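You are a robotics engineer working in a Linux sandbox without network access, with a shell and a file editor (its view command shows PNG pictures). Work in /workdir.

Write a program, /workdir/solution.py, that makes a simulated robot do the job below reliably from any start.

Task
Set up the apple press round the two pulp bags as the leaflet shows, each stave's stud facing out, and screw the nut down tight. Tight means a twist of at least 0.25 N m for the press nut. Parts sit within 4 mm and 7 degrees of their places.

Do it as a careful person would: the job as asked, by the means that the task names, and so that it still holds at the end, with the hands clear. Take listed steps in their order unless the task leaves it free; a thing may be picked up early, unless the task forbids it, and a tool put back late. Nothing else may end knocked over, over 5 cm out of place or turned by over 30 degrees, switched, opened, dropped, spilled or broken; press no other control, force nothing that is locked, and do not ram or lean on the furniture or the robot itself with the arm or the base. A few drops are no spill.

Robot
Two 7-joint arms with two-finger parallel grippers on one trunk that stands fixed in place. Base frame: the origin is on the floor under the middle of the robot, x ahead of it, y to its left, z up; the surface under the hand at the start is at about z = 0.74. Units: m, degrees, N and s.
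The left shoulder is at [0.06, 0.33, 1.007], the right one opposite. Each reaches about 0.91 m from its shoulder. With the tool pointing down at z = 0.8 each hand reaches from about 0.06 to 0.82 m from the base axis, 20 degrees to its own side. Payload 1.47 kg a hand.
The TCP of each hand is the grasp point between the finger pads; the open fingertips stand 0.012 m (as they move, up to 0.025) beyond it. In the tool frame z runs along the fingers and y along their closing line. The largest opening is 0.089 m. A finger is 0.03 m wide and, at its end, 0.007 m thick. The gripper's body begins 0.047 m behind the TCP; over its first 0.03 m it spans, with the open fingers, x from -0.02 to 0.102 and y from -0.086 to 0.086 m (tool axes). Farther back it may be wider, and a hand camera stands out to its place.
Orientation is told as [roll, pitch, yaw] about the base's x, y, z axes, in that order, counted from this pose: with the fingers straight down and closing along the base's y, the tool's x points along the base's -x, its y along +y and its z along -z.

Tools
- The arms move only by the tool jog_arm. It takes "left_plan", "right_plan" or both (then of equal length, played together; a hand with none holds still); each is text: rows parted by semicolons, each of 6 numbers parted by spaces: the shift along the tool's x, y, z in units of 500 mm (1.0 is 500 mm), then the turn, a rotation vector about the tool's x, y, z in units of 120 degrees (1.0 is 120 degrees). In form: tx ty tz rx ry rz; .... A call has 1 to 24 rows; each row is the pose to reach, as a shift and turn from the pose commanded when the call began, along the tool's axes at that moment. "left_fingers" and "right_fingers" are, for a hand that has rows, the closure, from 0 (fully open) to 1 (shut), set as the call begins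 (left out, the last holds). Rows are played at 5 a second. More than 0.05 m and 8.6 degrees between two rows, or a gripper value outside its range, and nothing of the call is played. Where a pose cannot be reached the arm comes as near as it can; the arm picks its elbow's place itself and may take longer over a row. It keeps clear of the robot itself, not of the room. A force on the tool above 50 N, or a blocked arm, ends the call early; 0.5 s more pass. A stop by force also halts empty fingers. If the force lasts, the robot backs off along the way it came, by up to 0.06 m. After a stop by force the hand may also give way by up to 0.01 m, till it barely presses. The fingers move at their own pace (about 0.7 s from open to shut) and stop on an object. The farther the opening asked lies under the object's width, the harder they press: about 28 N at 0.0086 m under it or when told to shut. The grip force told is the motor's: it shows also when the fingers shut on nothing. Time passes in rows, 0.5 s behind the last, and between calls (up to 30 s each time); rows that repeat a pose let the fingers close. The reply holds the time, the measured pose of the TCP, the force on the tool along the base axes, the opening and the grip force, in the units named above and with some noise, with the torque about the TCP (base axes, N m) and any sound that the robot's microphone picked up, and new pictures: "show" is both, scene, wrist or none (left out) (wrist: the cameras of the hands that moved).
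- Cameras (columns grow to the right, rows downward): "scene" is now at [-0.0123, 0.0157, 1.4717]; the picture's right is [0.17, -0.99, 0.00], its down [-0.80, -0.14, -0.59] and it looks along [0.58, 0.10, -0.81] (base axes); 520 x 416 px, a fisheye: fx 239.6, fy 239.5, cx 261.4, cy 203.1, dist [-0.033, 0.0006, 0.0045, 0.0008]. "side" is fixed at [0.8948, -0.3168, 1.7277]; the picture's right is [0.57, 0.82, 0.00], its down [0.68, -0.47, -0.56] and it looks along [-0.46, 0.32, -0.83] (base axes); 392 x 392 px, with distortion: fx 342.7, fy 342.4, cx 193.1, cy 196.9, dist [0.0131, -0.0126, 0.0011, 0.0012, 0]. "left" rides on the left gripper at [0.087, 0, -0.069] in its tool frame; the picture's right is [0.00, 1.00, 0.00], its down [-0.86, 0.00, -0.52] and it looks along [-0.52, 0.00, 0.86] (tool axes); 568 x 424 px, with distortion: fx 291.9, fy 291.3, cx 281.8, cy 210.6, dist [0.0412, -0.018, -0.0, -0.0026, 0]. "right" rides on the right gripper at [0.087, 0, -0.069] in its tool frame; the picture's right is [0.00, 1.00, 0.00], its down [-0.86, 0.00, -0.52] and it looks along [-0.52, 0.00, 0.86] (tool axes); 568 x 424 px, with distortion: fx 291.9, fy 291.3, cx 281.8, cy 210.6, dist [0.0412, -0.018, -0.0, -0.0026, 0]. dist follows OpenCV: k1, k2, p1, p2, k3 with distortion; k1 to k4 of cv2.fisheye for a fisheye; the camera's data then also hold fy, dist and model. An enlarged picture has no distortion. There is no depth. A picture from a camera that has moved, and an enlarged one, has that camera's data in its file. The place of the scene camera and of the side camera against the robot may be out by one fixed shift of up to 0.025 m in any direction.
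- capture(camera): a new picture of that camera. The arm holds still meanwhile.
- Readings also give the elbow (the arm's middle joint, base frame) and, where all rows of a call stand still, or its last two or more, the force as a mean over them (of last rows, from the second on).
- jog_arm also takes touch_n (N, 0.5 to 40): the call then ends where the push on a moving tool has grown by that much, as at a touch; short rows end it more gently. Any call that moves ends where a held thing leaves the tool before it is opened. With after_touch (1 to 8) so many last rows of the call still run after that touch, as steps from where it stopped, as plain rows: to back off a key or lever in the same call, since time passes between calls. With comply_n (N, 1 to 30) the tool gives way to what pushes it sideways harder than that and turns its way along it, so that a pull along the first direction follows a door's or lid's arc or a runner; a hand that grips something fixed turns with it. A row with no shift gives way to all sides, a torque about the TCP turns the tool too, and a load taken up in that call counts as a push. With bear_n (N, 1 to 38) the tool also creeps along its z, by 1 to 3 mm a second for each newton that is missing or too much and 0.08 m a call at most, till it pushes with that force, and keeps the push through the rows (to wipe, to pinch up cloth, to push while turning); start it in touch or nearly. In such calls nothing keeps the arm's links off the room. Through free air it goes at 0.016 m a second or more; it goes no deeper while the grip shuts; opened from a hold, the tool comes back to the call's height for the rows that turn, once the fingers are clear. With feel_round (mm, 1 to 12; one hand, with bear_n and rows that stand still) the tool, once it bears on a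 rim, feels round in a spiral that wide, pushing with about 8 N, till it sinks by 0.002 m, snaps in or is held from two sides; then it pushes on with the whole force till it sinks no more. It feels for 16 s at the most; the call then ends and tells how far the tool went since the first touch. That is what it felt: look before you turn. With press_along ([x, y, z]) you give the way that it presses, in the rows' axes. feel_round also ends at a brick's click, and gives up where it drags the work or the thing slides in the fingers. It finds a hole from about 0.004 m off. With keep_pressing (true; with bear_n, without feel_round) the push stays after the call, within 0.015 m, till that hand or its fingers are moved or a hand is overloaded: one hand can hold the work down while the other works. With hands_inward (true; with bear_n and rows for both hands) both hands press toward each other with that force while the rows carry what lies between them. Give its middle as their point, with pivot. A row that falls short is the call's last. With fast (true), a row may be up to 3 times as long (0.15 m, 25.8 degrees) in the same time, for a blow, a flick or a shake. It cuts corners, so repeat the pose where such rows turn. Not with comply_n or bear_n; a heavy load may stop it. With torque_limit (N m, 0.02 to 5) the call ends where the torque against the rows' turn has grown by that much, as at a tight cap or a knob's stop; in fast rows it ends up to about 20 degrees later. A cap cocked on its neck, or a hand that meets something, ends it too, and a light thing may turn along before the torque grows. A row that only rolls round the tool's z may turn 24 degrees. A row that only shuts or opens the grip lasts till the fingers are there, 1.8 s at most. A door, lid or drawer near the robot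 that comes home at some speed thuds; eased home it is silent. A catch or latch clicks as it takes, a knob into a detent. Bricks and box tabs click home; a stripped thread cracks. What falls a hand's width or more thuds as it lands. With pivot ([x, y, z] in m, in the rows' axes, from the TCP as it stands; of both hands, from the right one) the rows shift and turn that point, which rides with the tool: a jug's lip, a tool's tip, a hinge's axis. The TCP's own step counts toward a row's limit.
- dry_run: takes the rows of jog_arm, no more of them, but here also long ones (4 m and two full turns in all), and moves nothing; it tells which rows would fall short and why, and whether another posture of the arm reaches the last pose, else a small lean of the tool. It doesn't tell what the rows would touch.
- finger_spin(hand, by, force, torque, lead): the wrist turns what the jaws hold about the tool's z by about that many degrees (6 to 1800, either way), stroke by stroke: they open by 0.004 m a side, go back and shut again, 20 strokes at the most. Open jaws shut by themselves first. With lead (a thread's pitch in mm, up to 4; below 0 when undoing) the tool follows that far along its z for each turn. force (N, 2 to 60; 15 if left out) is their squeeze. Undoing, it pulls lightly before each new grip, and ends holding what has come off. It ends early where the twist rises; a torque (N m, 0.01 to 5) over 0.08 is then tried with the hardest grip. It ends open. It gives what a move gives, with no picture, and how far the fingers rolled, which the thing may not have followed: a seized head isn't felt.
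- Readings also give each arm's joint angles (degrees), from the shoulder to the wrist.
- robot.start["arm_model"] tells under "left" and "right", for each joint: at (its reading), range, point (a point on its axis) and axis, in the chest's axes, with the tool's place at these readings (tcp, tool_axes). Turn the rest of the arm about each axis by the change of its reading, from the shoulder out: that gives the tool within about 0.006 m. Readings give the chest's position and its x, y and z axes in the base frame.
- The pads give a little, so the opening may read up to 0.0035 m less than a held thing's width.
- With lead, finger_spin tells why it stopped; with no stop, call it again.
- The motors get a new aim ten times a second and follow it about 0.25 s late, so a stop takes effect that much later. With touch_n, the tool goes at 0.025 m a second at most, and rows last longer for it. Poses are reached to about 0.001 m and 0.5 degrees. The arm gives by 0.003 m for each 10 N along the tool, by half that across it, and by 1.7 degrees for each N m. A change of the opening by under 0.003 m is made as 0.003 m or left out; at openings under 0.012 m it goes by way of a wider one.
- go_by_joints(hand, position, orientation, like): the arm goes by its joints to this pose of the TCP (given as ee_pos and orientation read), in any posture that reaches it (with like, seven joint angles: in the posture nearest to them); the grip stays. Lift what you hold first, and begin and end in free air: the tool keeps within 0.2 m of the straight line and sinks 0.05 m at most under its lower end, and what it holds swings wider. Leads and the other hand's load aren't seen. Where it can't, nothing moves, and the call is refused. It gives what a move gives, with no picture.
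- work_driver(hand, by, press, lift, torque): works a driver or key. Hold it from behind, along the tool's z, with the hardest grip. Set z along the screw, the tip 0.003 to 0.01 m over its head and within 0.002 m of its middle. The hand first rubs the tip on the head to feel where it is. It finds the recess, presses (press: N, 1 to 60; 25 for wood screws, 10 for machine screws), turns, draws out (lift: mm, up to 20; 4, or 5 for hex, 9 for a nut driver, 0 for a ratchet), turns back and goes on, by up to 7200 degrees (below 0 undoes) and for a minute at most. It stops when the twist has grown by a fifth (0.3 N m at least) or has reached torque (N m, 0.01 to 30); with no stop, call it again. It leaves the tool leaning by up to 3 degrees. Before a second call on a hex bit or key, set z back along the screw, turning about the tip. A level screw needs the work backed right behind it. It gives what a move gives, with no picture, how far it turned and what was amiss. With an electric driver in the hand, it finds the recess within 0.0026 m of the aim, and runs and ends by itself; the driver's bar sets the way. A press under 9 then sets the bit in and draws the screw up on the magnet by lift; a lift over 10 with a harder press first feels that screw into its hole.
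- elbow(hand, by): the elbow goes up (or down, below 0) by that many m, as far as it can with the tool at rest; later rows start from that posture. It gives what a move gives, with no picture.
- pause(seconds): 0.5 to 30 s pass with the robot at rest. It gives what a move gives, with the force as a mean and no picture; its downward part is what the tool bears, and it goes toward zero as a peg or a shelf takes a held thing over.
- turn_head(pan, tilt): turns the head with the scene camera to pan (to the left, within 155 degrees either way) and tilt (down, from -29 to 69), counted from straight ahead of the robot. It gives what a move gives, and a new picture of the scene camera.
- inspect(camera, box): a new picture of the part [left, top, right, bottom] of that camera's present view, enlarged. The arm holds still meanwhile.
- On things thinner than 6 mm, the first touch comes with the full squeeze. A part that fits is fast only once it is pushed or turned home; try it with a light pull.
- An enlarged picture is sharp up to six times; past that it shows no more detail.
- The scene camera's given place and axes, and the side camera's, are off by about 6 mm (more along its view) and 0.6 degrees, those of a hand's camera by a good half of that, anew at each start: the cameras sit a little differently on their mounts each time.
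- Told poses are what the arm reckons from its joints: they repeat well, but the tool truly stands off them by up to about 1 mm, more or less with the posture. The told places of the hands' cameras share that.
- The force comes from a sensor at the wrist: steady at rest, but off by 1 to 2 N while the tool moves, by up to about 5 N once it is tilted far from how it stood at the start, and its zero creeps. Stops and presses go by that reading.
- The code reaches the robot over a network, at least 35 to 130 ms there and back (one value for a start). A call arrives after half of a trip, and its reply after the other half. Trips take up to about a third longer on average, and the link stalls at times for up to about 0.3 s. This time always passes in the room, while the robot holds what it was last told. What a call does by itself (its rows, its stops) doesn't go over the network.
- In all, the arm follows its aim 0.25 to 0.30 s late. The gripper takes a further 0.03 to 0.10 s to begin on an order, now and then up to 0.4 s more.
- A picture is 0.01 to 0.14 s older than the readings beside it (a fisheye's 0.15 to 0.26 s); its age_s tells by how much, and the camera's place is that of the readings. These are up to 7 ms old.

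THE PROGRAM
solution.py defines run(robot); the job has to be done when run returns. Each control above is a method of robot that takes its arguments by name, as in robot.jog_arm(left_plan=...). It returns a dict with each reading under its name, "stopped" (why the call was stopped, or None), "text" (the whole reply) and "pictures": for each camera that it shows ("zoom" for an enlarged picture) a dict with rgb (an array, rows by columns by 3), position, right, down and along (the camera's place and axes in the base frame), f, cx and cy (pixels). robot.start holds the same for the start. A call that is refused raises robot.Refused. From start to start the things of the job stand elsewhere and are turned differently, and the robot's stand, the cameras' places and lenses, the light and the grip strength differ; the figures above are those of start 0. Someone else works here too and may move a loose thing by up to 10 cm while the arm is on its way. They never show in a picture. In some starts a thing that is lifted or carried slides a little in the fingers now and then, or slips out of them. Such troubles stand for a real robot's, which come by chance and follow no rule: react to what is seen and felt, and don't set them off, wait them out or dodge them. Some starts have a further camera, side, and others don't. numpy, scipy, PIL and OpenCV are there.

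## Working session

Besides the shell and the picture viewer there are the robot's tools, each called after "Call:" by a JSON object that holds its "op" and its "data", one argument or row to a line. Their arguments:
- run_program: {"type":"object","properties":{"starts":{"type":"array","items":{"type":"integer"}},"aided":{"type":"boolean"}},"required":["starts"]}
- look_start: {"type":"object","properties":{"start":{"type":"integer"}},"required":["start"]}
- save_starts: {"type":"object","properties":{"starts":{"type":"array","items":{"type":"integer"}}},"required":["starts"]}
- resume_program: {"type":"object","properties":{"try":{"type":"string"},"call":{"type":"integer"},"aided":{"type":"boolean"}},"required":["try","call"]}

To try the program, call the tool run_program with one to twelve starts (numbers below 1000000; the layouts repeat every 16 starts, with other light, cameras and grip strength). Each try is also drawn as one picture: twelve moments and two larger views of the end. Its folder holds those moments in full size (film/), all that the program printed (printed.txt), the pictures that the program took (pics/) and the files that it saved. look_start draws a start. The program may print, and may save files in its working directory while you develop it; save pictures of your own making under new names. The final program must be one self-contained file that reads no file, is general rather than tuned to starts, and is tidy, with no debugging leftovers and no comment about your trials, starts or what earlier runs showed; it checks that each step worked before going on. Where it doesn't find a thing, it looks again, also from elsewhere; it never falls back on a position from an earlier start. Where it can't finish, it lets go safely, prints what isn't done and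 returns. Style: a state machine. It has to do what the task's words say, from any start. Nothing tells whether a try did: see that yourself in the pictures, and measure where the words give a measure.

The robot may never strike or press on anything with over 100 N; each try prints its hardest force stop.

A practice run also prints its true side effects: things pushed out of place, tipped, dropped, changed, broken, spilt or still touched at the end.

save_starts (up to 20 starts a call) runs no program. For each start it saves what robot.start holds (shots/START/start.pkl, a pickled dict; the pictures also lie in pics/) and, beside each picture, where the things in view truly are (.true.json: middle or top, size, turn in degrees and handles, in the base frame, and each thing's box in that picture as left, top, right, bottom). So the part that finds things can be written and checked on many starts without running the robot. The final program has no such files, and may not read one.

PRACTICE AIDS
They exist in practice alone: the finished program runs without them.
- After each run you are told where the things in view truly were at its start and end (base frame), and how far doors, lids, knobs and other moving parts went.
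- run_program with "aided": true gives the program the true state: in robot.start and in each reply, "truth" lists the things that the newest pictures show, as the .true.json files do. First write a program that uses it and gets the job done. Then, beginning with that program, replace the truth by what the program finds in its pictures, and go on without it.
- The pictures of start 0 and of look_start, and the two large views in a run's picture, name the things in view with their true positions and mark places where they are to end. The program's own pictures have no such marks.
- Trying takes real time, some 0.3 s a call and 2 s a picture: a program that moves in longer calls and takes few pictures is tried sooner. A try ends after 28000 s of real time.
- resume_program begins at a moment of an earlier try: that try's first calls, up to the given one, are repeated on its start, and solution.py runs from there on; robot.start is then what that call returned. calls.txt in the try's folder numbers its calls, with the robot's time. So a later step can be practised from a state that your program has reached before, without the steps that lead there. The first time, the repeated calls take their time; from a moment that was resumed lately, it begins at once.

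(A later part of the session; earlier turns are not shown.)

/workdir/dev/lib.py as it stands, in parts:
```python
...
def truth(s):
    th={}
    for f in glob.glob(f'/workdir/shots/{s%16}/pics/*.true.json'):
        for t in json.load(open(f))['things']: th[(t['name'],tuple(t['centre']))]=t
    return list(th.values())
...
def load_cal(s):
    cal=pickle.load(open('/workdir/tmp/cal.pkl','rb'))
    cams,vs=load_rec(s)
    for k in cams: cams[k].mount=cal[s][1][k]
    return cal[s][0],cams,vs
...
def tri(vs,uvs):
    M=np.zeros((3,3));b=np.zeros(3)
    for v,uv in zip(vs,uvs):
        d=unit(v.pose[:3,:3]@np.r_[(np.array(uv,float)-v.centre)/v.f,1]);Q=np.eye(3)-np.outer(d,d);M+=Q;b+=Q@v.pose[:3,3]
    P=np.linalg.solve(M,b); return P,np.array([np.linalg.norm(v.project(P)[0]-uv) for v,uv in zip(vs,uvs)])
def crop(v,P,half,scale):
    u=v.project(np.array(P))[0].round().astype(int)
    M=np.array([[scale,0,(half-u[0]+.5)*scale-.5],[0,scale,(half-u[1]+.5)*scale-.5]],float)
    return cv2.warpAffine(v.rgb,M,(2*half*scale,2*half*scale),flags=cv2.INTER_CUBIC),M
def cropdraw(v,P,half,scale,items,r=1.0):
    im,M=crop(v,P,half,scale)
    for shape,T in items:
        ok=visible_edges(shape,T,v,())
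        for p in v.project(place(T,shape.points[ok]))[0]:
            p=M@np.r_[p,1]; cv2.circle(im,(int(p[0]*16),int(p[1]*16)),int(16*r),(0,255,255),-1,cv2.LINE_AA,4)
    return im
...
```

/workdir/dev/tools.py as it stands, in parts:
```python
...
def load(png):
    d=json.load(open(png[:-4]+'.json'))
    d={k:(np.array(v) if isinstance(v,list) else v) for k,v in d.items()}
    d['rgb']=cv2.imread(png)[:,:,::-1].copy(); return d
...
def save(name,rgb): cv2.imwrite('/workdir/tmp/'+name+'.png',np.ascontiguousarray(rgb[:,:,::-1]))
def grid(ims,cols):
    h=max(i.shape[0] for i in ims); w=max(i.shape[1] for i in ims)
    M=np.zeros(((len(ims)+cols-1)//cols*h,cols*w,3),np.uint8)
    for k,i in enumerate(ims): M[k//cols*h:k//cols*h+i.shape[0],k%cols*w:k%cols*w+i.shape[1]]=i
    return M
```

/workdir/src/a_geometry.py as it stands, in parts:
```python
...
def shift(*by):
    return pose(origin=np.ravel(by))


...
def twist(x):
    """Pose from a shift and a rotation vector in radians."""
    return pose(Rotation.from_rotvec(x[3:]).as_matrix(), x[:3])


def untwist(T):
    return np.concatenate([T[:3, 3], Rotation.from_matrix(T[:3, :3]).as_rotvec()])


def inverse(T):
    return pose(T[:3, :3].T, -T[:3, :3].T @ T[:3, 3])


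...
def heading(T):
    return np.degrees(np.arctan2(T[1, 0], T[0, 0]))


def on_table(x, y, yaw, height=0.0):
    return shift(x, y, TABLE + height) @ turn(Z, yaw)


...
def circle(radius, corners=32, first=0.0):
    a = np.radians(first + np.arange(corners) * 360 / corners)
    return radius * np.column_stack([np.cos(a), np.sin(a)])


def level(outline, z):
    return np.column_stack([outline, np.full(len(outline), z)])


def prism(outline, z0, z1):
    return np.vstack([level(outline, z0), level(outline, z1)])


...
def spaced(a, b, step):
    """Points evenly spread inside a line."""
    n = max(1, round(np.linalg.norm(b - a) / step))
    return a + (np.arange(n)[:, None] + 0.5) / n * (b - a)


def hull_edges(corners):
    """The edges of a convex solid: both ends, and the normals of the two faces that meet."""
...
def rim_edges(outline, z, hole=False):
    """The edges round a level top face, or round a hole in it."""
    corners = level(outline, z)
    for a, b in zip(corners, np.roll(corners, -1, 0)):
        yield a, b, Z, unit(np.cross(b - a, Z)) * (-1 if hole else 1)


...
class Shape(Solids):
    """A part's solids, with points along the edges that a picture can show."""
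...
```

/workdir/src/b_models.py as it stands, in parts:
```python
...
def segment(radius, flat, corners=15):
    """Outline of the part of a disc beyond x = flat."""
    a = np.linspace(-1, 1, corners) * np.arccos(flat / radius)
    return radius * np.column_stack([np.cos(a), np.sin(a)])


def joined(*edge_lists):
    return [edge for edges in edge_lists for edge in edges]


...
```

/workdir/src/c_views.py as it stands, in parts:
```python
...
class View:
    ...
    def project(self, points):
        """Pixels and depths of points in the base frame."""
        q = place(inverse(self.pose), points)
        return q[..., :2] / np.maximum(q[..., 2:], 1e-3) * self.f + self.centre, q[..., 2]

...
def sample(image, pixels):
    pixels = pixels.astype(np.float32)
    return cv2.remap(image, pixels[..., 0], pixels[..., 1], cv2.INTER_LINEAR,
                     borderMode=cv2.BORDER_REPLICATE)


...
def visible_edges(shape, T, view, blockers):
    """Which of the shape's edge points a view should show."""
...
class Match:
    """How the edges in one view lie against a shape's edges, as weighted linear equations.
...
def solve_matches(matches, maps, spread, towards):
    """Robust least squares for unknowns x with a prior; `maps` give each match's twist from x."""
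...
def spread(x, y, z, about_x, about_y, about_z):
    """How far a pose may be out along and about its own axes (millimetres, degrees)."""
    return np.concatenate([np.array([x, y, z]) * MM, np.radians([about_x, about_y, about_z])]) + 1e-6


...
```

View /workdir/tmp/a.png

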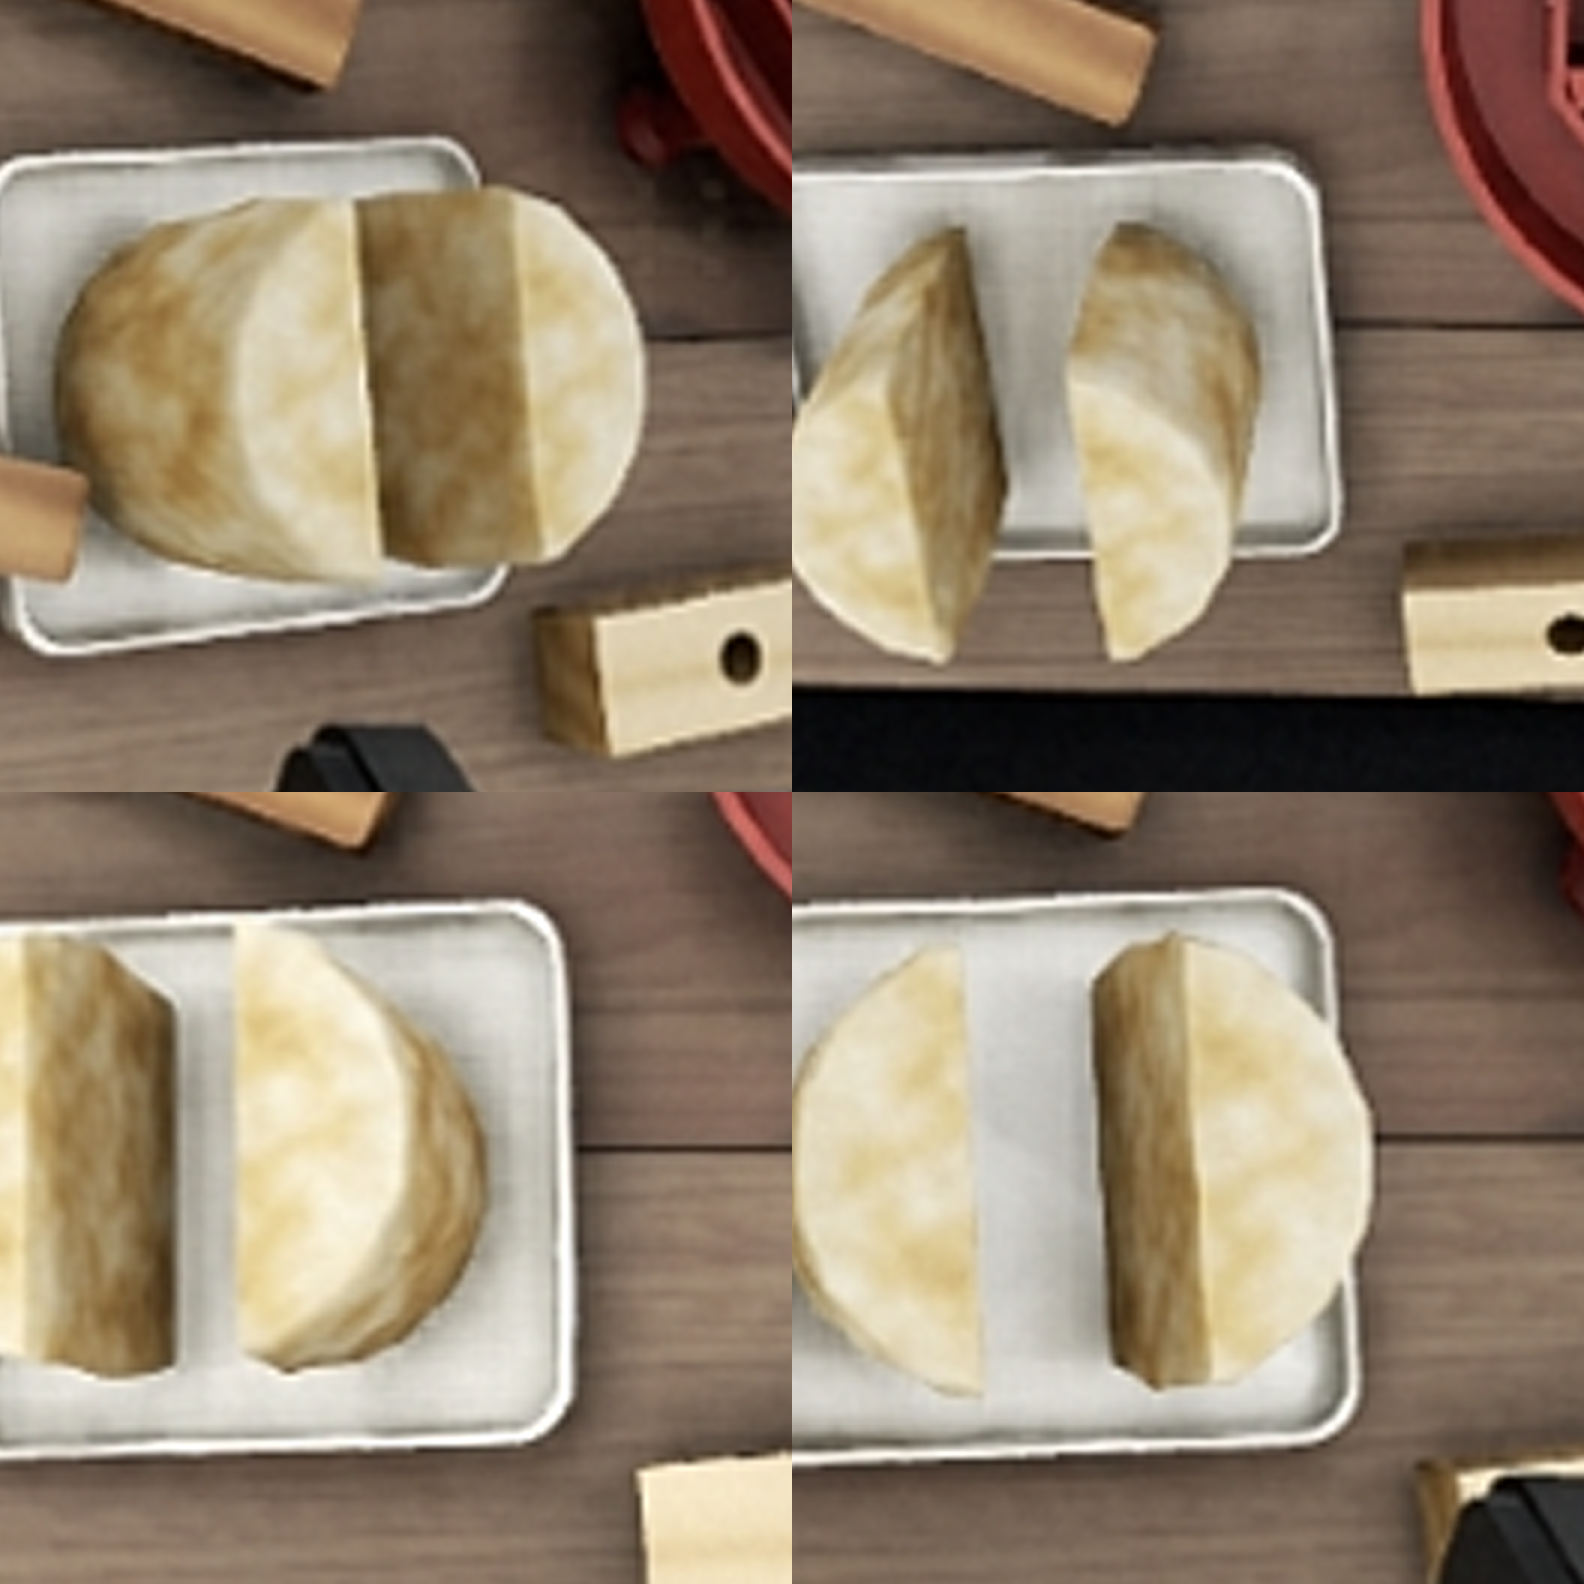

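```bash
cd /workdir; cat >> dev/lib.py <<'E'
def pfit(build,p0,Ts,viewsets,names=None,reaches=(4,3,2,1.5,1,1),step=3.0,allowed=None,prior=5.0,blockers=None):
    """build(p)->(pieces,edges); poses Ts (one per view set) and parameters fitted together"""
    p=np.array(p0,float); Ts=list(Ts); n=len(p)
    allowed=spread(5,5,.01,.001,.001,5) if allowed is None else allowed
    for reach in reaches:
        pcs,ed=build(p); sh=Shape(pcs,ed,step)
        cnt=[len(spaced(a,b,step)) for a,b,_,_ in ed]
        def pts(q): return np.vstack([a+(np.arange(c)[:,None]+.5)/c*(b-a) for (a,b,_,_),c in zip(build(q)[1],cnt)])*MM
        D=np.stack([(pts(p+0.01*e)-sh.points)/0.01 for e in np.eye(n)],-1)
        ms=[];maps=[]
        for k,(T,vs) in enumerate(zip(Ts,viewsets)):
            for v in vs:
                seen=visible_edges(sh,T,v,blockers[k] if blockers else ())
                if seen.sum()<4: continue
                m=Match(sh,T,v,reach*MM,seen)
                rows=np.zeros((len(m.gaps),n+6*len(Ts)))
                rows[:,:n]=np.einsum('ni,nij->nj',m.rows[:,:3],D[seen]); rows[:,n+6*k:n+6*k+6]=m.rows
                m.rows=rows; ms.append(m); maps.append(np.eye(rows.shape[1]))
        x,d=solve_matches(ms,maps,np.r_[np.full(n,prior),np.tile(allowed,len(Ts))],np.zeros(n+6*len(Ts)))
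        p+=x[:n]; Ts=[T@twist(x[n+6*k:n+6*k+6]) for k,T in enumerate(Ts)]
    print(dict(zip(names or range(n),p.round(2).tolist())),'doubt',d[:n].round(2),'q %.2f'%np.concatenate([m.agreement for m in ms]).mean())
    return p,Ts,Shape(*build(p),step)
E
cat > tmp/t1.py <<'E'
import sys; sys.path.insert(0,'/workdir/dev')
from lib import *
for t in truth(0):
    if 'bag' in t['name']: print(t)
P,cams,vs=load_cal(16)
c=np.array([.35,.22,.76])
V=[vs[i] for i in (5,7,8,9)]; Ms=[crop(v,c,66,6)[1] for v in V]
def T(pts):
    vv=[];uu=[]
    for p in pts:
        k=(p[0]//792)+2*(p[1]//792); q=np.array(p)%792
        vv.append(V[k]); uu.append((q-Ms[k][:,2])/6)
    X,e=tri(vv,uu); return ((X-[0,0,.74])*1000).round(1),e.round(1)
print('tray far right',T([(462,152),(1302,176),(545,917),(1316,905)]))
print('tray near right',T([(497,592),(1326,543),(555,1428),(1342,1425)]))
print('bag R top far',T([(514,190),(1072,378),(237,922),(1180,935)]))
print('bag R top near',T([(543,562),(1110,660),(243,1352),(1213,1383)]))
print('bag L top far',T([(354,203),(886,392),(22,935),(962,945)]))
def rr(a,b,r):
    q=circle(r,16,0)
    return np.vstack([q[np.arange(4*k,4*k+5)%16]+np.array([a-r,b-r])*s for k,s in enumerate([(1,1),(-1,1),(-1,-1),(1,-1)])])
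def tray(p):
    a,b,r,h,w=p
    return [prism(rr(a,b,r),0,1)],joined(rim_edges(rr(a,b,r),h),rim_edges(rr(a-w,b-w,r-w),h,hole=True))
Ts=[];VS=[]
for s in range(16,32):
    P,cams,vs=load_cal(s)
    b=[t for t in truth(s) if 'bag' in t['name']]
    a=np.array(b[0]['centre']);c=np.array(b[1]['centre']); m=(a+c)/2; d=(a-c); 
    Ts.append(on_table(m[0],m[1],np.degrees(np.arctan2(d[1],d[0])))); VS.append([v for v in vs if v.tag=='survey'])
    print(s,(m*1000).round(0),round(heading(Ts[-1])),round(np.linalg.norm(d),4),[t['yaw'] for t in b], (P[:2,3]*1000).round())
p,Ts2,sh=pfit(tray,[85,72,12,14,3],Ts,VS,'abrhw',(8,6,4,3,2,1.5,1))
print([np.round(untwist(inverse(a)@b)[[0,1,5]]*[1000,1000,57],1).tolist() for a,b in zip(Ts,Ts2)])
save('a',grid([cropdraw(VS[0][i],Ts2[0][:3,3],80,5,[(sh,Ts2[0])]) for i in (7,8)],2))
E
python3 tmp/t1.py
```

```text
{'name': 'pulp bag', 'centre': [0.353, 0.3, 0.784], 'size': [0.039, 0.099, 0.08], 'yaw': 92.0, 'tilt': 0, 'foot_top_z': [0.744, 0.824], 'box': [293, 45, 335, 148]}
{'name': 'pulp bag', 'centre': [0.356, 0.218, 0.784], 'size': [0.039, 0.099, 0.08], 'yaw': -88.0, 'tilt': 0, 'foot_top_z': [0.744, 0.824], 'box': [215, 46, 261, 150]}
tray far right (array([419.4, 186.4,  12.8]), array([0.7, 0.5, 0.3, 0.7]))
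tray near right (array([292.3, 182.3,  12.5]), array([0.3, 0.2, 0.3, 0.7]))
bag R top far (array([399.7, 238.5,  83.2]), array([0.4, 0.9, 0.6, 0.9]))
bag R top near (array([309. , 234.8,  82.9]), array([0.3, 0.3, 0.7, 0.4]))
bag L top far (array([396.9, 284.4,  85. ]), array([0.9, 1.2, 0.6, 1. ]))
16 [354. 259. 784.] 92 0.0821 [92.0, -88.0] [484.  50.]
17 [412. 138. 784.] 91 0.082 [91.0, -89.0] [ 534. -100.]
18 [370. 235. 784.] 90 0.082 [90.0, -90.0] [484.   2.]
19 [341. 134. 784.] 77 0.082 [77.0, -103.0] [ 484. -101.]
20 [348. 256. 784.] 85 0.0813 [85.0, -95.0] [484.   0.]
21 [370. 335. 784.] 90 0.082 [90.0, -90.0] [485. 101.]
22 [420. 335. 784.] 90 0.082 [90.0, -90.0] [535. 100.]
23 [372. 200. 784.] 87 0.0811 [87.0, -93.0] [534. -51.]
24 [420. 185. 784.] 90 0.082 [90.0, -90.0] [535. -52.]
25 [433. 224. 784.] 94 0.0812 [94.0, -86.0] [535. -51.]
26 [370. 335. 784.] 90 0.082 [90.0, -90.0] [486.  99.]
27 [379. 262. 784.] 84 0.0814 [84.0, -96.0] [535.   1.]
28 [389. 248. 784.] 89 0.081 [89.0, -91.0] [485.  -1.]
29 [386. 254. 784.] 77 0.0822 [77.0, -103.0] [485.  -1.]
30 [370. 235. 784.] 90 0.082 [90.0, -90.0] [484.  -0.]
31 [468. 172. 784.] 85 0.0813 [85.0, -95.0] [584. -51.]
{'a': 80.88, 'b': 68.25, 'r': 16.16, 'h': 13.36, 'w': 0.0} doubt [0.04 0.04 0.19 0.06 0.04] q 0.67
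[[1.4, 0.7, -0.1], [0.5, -0.2, 0.4], [1.3, 0.4, -0.2], [-0.6, 0.7, 0.2], [0.1, -0.1, 0.2], [0.7, -0.7, -0.0], [1.0, -0.8, -0.2], [-0.8, 0.5, -0.3], [3.0, 1.1, -0.4], [-0.0, -1.1, 0.4], [0.1, -1.0, 0.0], [0.9, -0.9, -0.2], [-1.1, -0.3, 0.2], [-0.6, -0.4, 0.0], [0.5, 1.7, -0.1], [0.4, -0.1, -0.1]]
```

```bash
cd /workdir; cat > tmp/t1.py <<'E'
import sys; sys.path.insert(0,'/workdir/dev')
from lib import *
def seg(c,d,n=9):
    R=(c*c+d*d)/(2*d); o=segment(R,R-d,n); o[:,0]+=11-(R-d); return o
def bag(p):
    c,d,h,cm,dm=p
    pcs=np.vstack([level(seg(c,d),0),level(seg(cm,dm),40),level(seg(c,d),h)])
    return [pcs],list(rim_edges(seg(c,d),h))+[e for e in hull_edges(np.vstack([level(seg(45,35),0),level(seg(49.5,39),40),level(seg(45,35),80)])) if 0]
Ts=[];VS=[]
for s in range(16,32):
    P,cams,vs=load_cal(s)
    for t in truth(s):
        if 'bag' in t['name']:
            Ts.append(on_table(t['centre'][0],t['centre'][1],t['yaw'],0.004)@shift(-.0305,0,0)); VS.append([v for v in vs if v.tag=='survey'])
p,Ts2,sh=pfit(bag,[45,35,80,49.5,39],Ts,VS,['c','d','h','cm','dm'],(4,3,2,1.5,1))
print([np.round(untwist(inverse(a)@b)[[0,1,5]]*[1000,1000,57],1).tolist() for a,b in zip(Ts,Ts2)])
pcs=bag(p)[0]; sh=Shape(pcs,hull_edges(pcs[0]),3)
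save('a',grid([cropdraw(VS[k][i],Ts2[k][:3,3]+[0,0,.05],55,5,[(sh,Ts2[k]),(sh,Ts2[k+1])]) for k in (0,6) for i in (5,7,8)],3))
E
python3 tmp/t1.py
```

```text
{'c': 46.52, 'd': 36.97, 'h': 79.36, 'cm': 49.5, 'dm': 39.0} doubt [0.14 0.09 0.07 5.   5.  ] q 0.71
[[2.1, 0.4, 0.3], [-0.2, -0.7, 0.3], [1.2, 0.3, 0.3], [0.3, 0.1, -0.4], [1.9, -0.2, 0.0], [-0.1, -0.2, -0.0], [-0.2, 0.8, 0.8], [1.7, -1.1, 0.6], [1.4, -0.1, 0.6], [1.2, 0.4, 0.3], [1.5, -0.6, 0.1], [0.3, 0.2, -0.2], [1.6, -0.8, 0.3], [-0.1, 0.3, -0.2], [0.2, 0.1, 0.1], [2.3, -0.6, -0.0], [3.3, 1.1, -0.2], [-1.4, -0.7, -0.1], [0.8, -0.6, 0.5], [1.7, 0.5, 0.1], [0.9, -1.3, 0.4], [0.7, 0.9, -0.2], [2.2, -0.9, 0.4], [0.4, 0.4, 0.4], [-0.0, -0.6, -0.1], [2.8, 0.6, -0.5], [-0.0, -0.5, -0.3], [1.5, 0.6, -0.4], [1.2, 1.5, 0.0], [0.7, -1.7, -0.5], [1.7, 0.2, 0.1], [0.8, -0.6, 0.6]]
```

View /workdir/tmp/a.png

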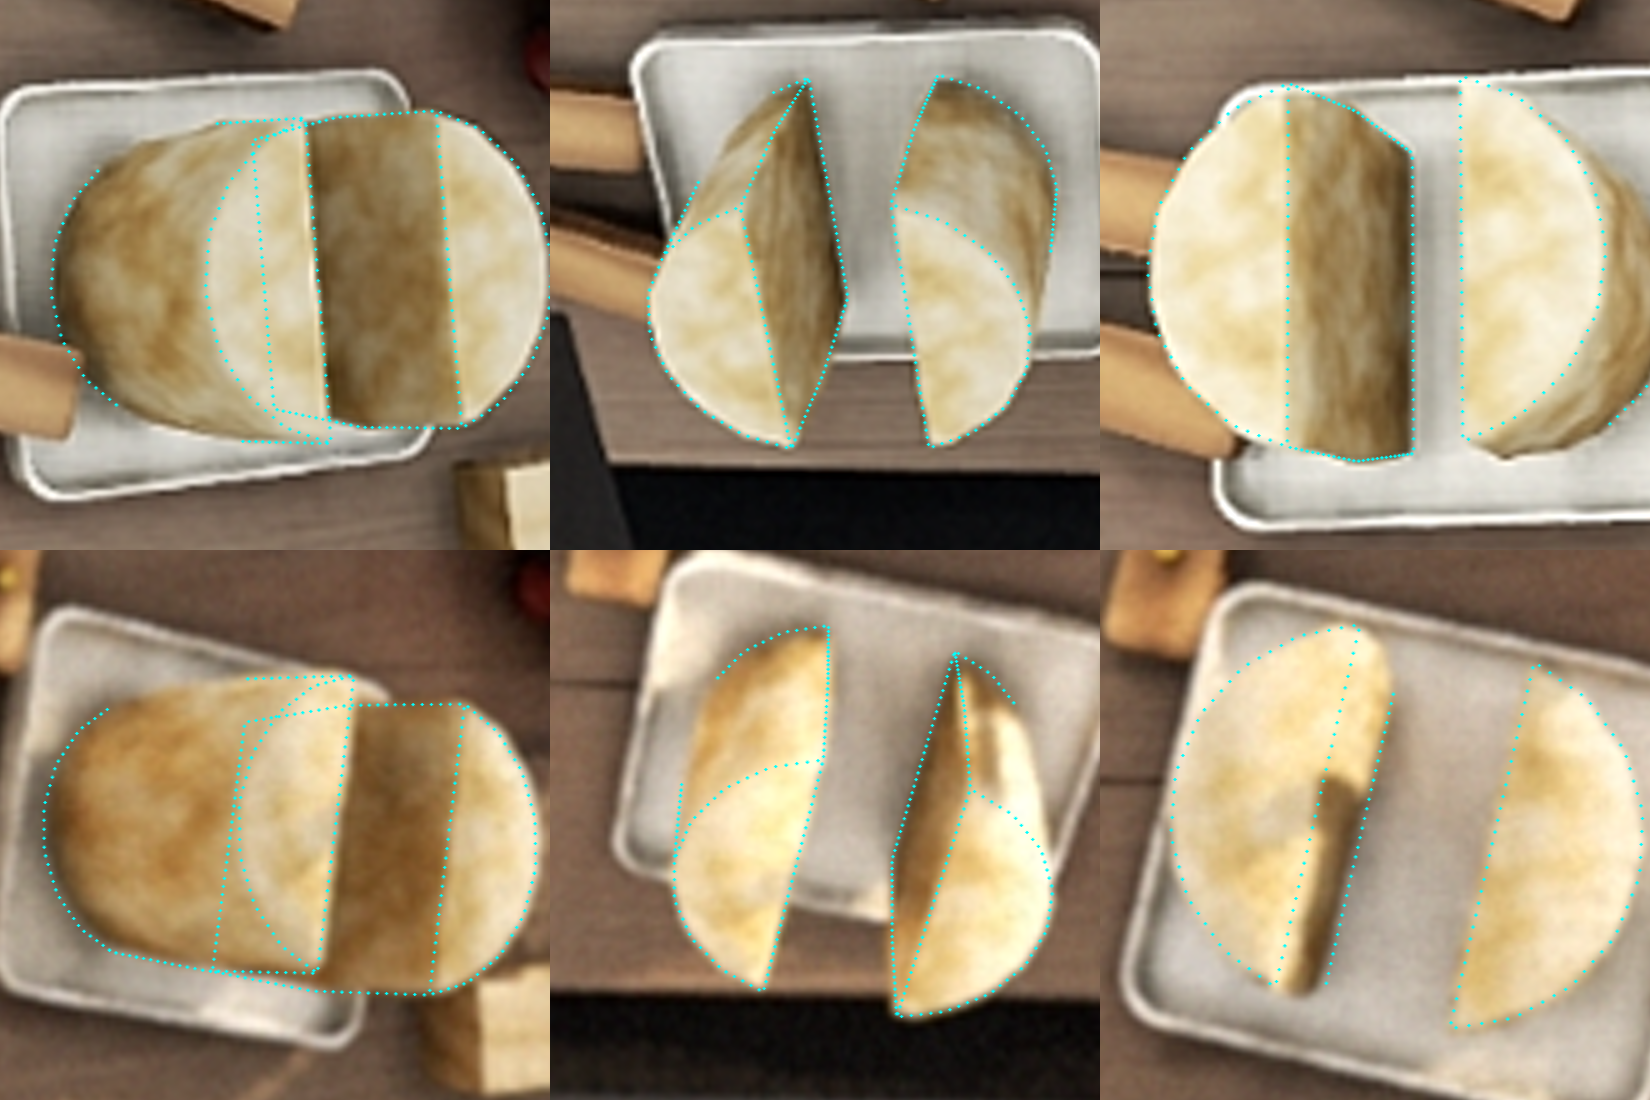

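```bash
cd /workdir; cat >> dev/lib.py <<'E'
def ortho(vs,x0,x1,y0,y1,res,z=0.74,mode='median'):
    xs=np.arange(x1,x0,-res); ys=np.arange(y1,y0,-res)
    G=np.stack(np.broadcast_arrays(xs[:,None],ys[None,:],z),-1)
    out=[]
    for v in vs:
        u,d=v.project(G); im=sample(v.rgb.astype(np.float32),u)
        ok=(u>1).all(-1)&(u<v.size-2).all(-1)&(d>0)
        if v.tag=='survey': ok&=(u[...,1]<265)
        im[~ok]=np.nan; out.append(im)
    import warnings
    with warnings.catch_warnings():
        warnings.simplefilter('ignore'); return np.nan_to_num(np.nanmedian(out,0)).astype(np.uint8)
E
cat > tmp/t1.py <<'E'
import sys; sys.path.insert(0,'/workdir/dev')
from lib import *
ims=[]
for s in range(16,32):
    P,cams,vs=load_cal(s)
    x,y=P[:2,3]
    im=ortho([v for v in vs if v.tag=='survey'],x-.35,x+.35,y-.7,y+.7,0.0033,0.745)
    cv2.putText(im,str(s),(5,20),0,.6,(0,255,255),2); ims.append(im)
save('a',grid(ims,4))
E
python3 tmp/t1.py
```

```text
(no output)
```

View /workdir/tmp/a.png

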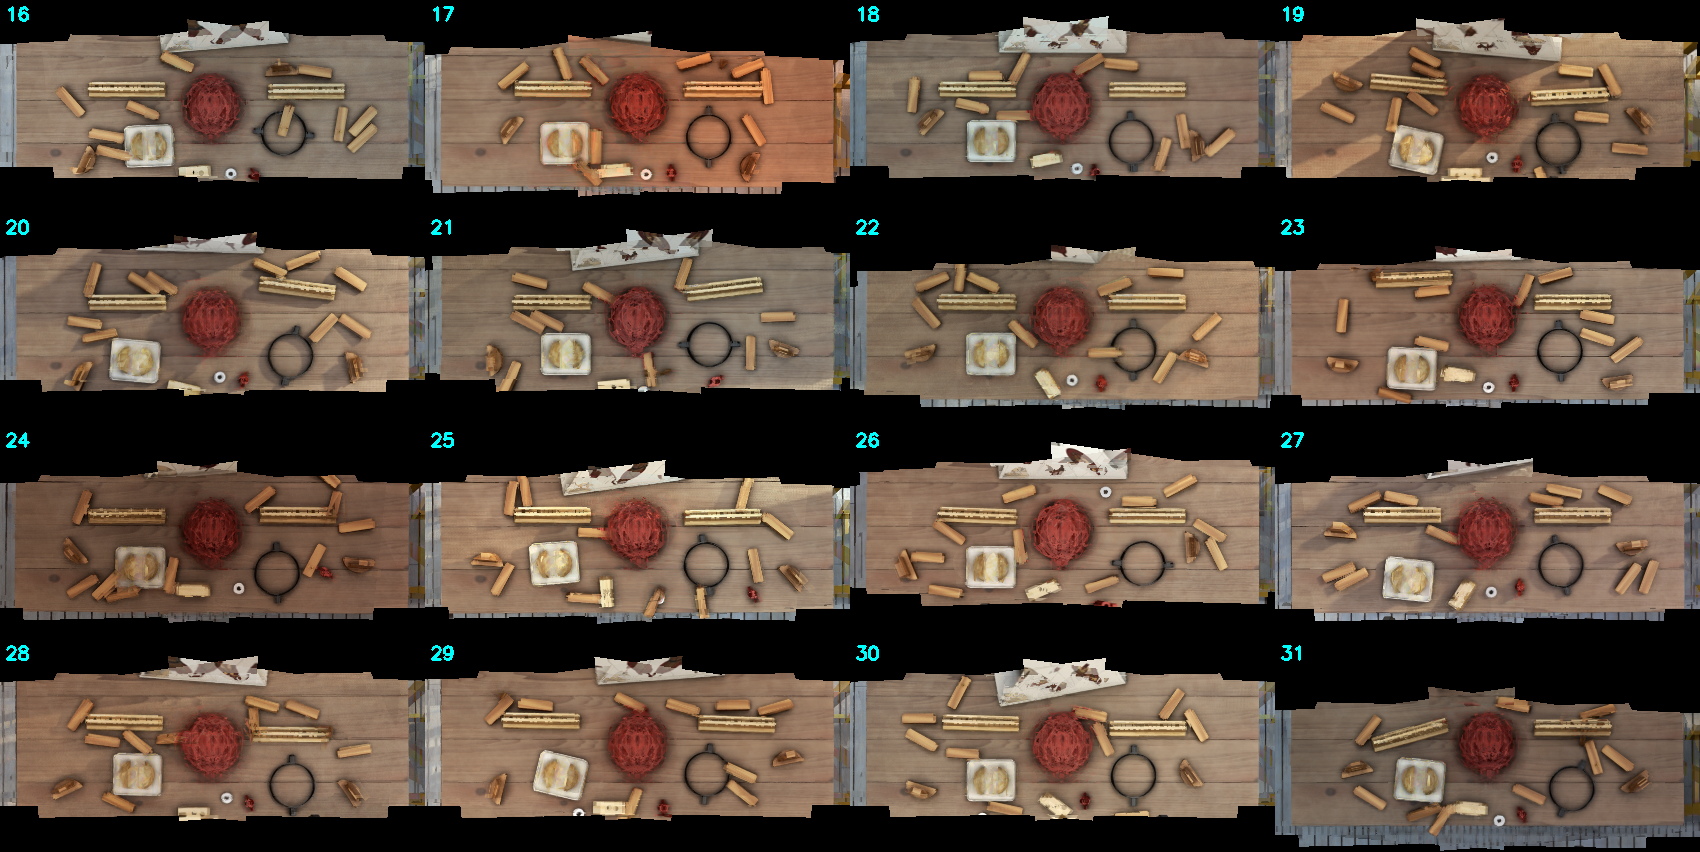

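```bash
cd /workdir; cat > tmp/t1.py <<'E'
import sys; sys.path.insert(0,'/workdir/dev')
from lib import *
ims=[load(f'runs/005_start0/pics/{k:03d}_zoom.png')['rgb'] for k in (32,36,41,45,49,52)]
save('a',grid([((i/255.)**.6*255).astype(np.uint8) for i in ims],3))
E
python3 tmp/t1.py; cat runs/005_start0/calls.txt | tail -28 | cut -c1-200; cat runs/005_start0/printed.txt | tail -20 | cut -c1-250
```

```text
17 23.9 s capture
18 25.8 s go_by_joints
19 25.9 s capture
20 28.3 s go_by_joints
21 31.2 s go_by_joints
22 32.8 s jog_arm
23 34.5 s pause
24 37.5 s go_by_joints
25 37.7 s capture
26 37.8 s inspect
27 39.1 s jog_arm
28 40.7 s pause
29 40.9 s capture
30 41.0 s inspect
31 42.1 s jog_arm
32 43.8 s pause
33 43.9 s capture
34 44.1 s inspect
35 45.2 s jog_arm
36 46.8 s pause
37 46.9 s capture
38 47.1 s inspect
39 49.8 s go_by_joints
40 49.9 s capture
41 50.1 s inspect
42 52.7 s go_by_joints
43 52.8 s capture
44 53.0 s inspect
left goj [0.298 0.36  1.074] c 0.5 [-13. -83.  -0. 162.   8.  67. -14.] dq 0.7 move 77.0 dt 2.5 err [0.  0.  0.2] None
35.48435831069946
left goj [0.36 0.02 1.08] c 0.1 [ 36. -20.   2. 123.  18.  65. -58.] dq 0.7 move 63.0 dt 2.9 err [ 0.9  1.  -0.1] None
0 0.0889
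right goj [ 0.36  -0.216  1.288] c 0.4 [ -9. -27.  -8. 108.  56. 109.  88.] dq 1.0 move 103.0 dt 19.2 err [ 0.5 -0.1 -0. ] None
0.55 0.0406
0.8 0.0172
1.0 0.0
[0.3598 0.0198 1.0797] [[ 0.00164111 -0.99999592  0.0023394 ]
 [-0.94028669 -0.0023394  -0.34037547]
 [ 0.34037955 -0.00164111 -0.94028669]]
left goj [0.36 0.02 1.08] c 0.1 [ 35. -20.   3. 123.  18.  65.  32.] dq 0.2 move 90.0 dt 4.6 err [ 0.6 -0.1 -0.1] None
[0.3606 0.0199 1.0799] [[ 9.99998477e-01 -5.94074084e-04  1.64111154e-03]
 [ 1.22514845e-16 -9.40288127e-01 -3.40379550e-01]
 [ 1.74532837e-03  3.40379032e-01 -9.40286695e-01]]
left goj [0.36 0.02 1.08] c 0.3 [ 31. -20.   6. 123.  20.  66. 120.] dq 3.0 move 89.0 dt 2.9 err [-0.1 -0.2  0.2] None
[0.3599 0.0198 1.0802] [[ 0.00327805  0.999992    0.00229104]
 [ 0.93908853 -0.00229104 -0.34366769]
 [-0.34365969  0.00327805 -0.93908853]]
75.21435236930847
```

View /workdir/tmp/a.png

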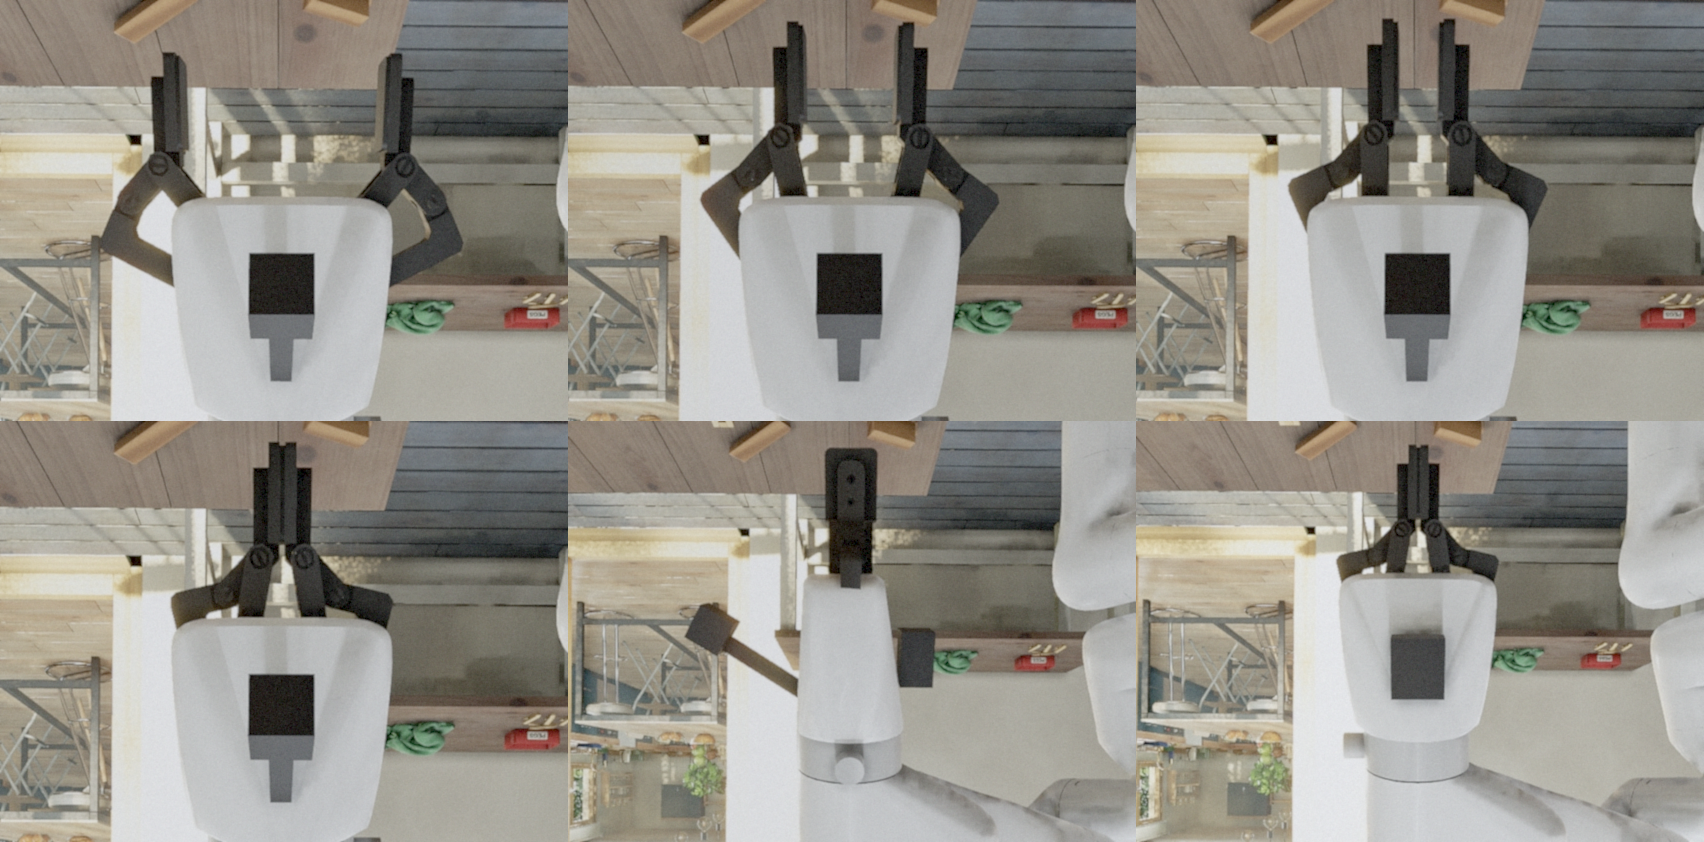

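```bash
cd /workdir; cat > tmp/t1.py <<'E'
import sys; sys.path.insert(0,'/workdir/dev')
from lib import *
st=pickle.load(open(f'/workdir/shots/0/start.pkl','rb'))
for k,v in st['arm_model']['right'].items(): print(k,np.round(v,3).tolist())
# press feet: look at low views
ims=[]
for s in (16,22):
    P,cams,vs=load_cal(s)
    ims+=[crop(vs[i],P[:3,3]+[0,0,.03],92,3)[0] for i in (0,5,6)]
save('a',grid(ims,3))
E
python3 tmp/t1.py; ls runs/004_start0/pics/*zoom.png | wc -l
```

```text
at [28.54, 4.18, 7.97, 89.75, -0.63, 86.08, -143.4]
range [[-175.0, 175.0], [-116.0, 118.0], [-175.0, 175.0], [-3.0, 181.0], [-175.0, 175.0], [-95.0, 178.0], [-175.0, 175.0]]
point [[0.06, -0.33, 0.0], [0.06, -0.33, 0.0], [0.079, -0.32, 0.292], [0.121, -0.289, 0.288], [0.4, -0.083, 0.342], [0.4, -0.083, 0.342], [0.461, -0.038, 0.246]]
axis [[0.0, 0.0, 1.0], [-0.478, 0.878, 0.0], [0.064, 0.035, 0.997], [-0.595, 0.804, 0.01], [0.802, 0.594, -0.068], [-0.595, 0.804, -0.001], [0.001, -0.0, -1.0]]
35Traceback (most recent call last):
  File "/workdir/tmp/t1.py", line 4, in <module>
    for k,v in st['arm_model']['right'].items(): print(k,np.round(v,3).tolist())
                                                         ~~~~~~~~^^^^^
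    return _wrapfunc(a, 'round', decimals=decimals, out=out)
    return _wrapit(obj, method, *args, **kwds)
    result = getattr(arr, method)(*args, **kwds)
numpy._core._exceptions._UFuncOutputCastingError: Cannot cast ufunc 'multiply' output from dtype('float64') to dtype('bool') with casting rule 'same_kind'
```

View /workdir/tmp/a.png

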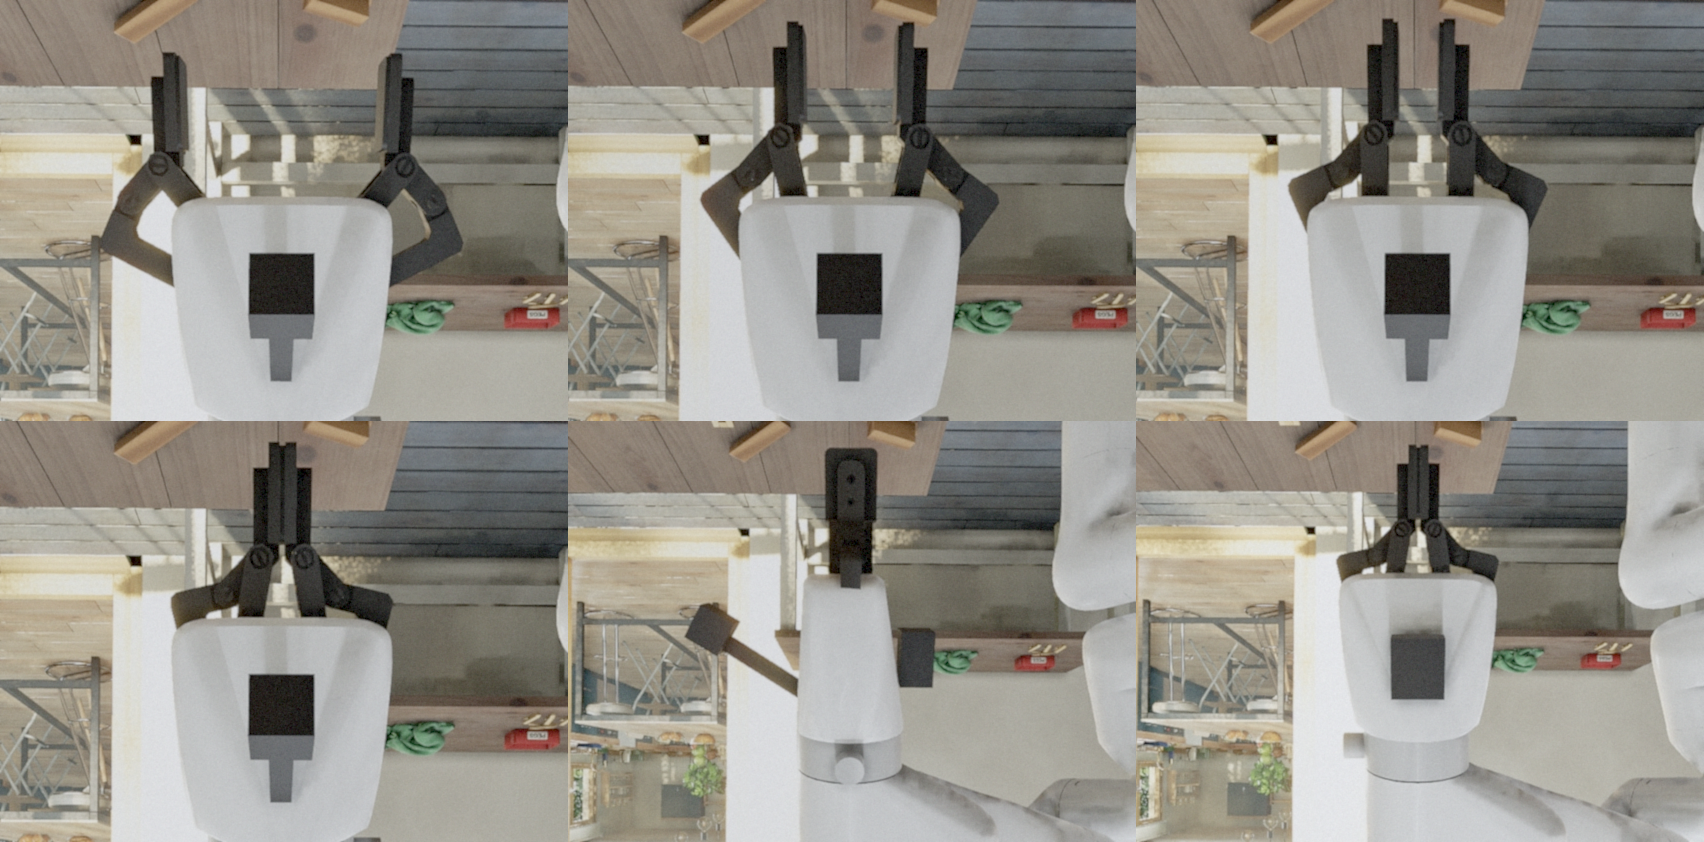

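View /workdir/start0/pics/000_scene.png

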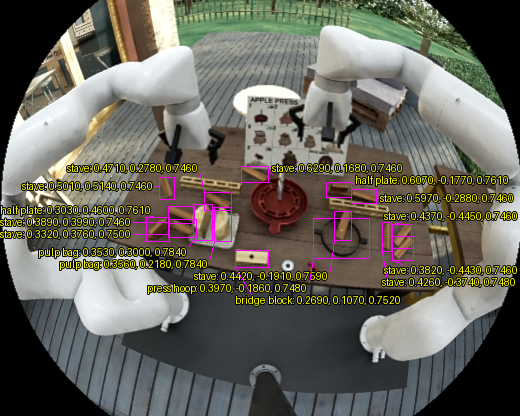

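```bash
cd /workdir; cat > tmp/t1.py <<'E'
import sys; sys.path.insert(0,'/workdir/dev')
from lib import *
st=pickle.load(open(f'/workdir/shots/0/start.pkl','rb'))
print({k:v for k,v in st['arm_model']['right'].items() if k not in ('at','range','point','axis')}, st['arm_model'].keys())
ims=[]
for s in (16,22):
    P,cams,vs=load_cal(s)
    ims+=[crop(vs[i],P[:3,3]+[0,0,.03],92,3)[0] for i in (0,5,6)]
save('a',grid(ims,3))
save('b',np.hstack([cv2.resize(st['pictures']['side']['rgb'],None,fx=2,fy=2,interpolation=cv2.INTER_CUBIC),cv2.resize(st['pictures']['scene']['rgb'][60:256,200:396],None,fx=4,fy=4,interpolation=cv2.INTER_CUBIC)]))
E
python3 tmp/t1.py
```

```text
{'slides': [False, False, False, False, False, False, False], 'tcp': [0.4614, -0.0375, 0.0958], 'tool_axes': [[-1.0, 0.0011, -0.001], [0.0011, 1.0, -0.0003], [0.001, -0.0003, -1.0]]} dict_keys(['left', 'right'])
```

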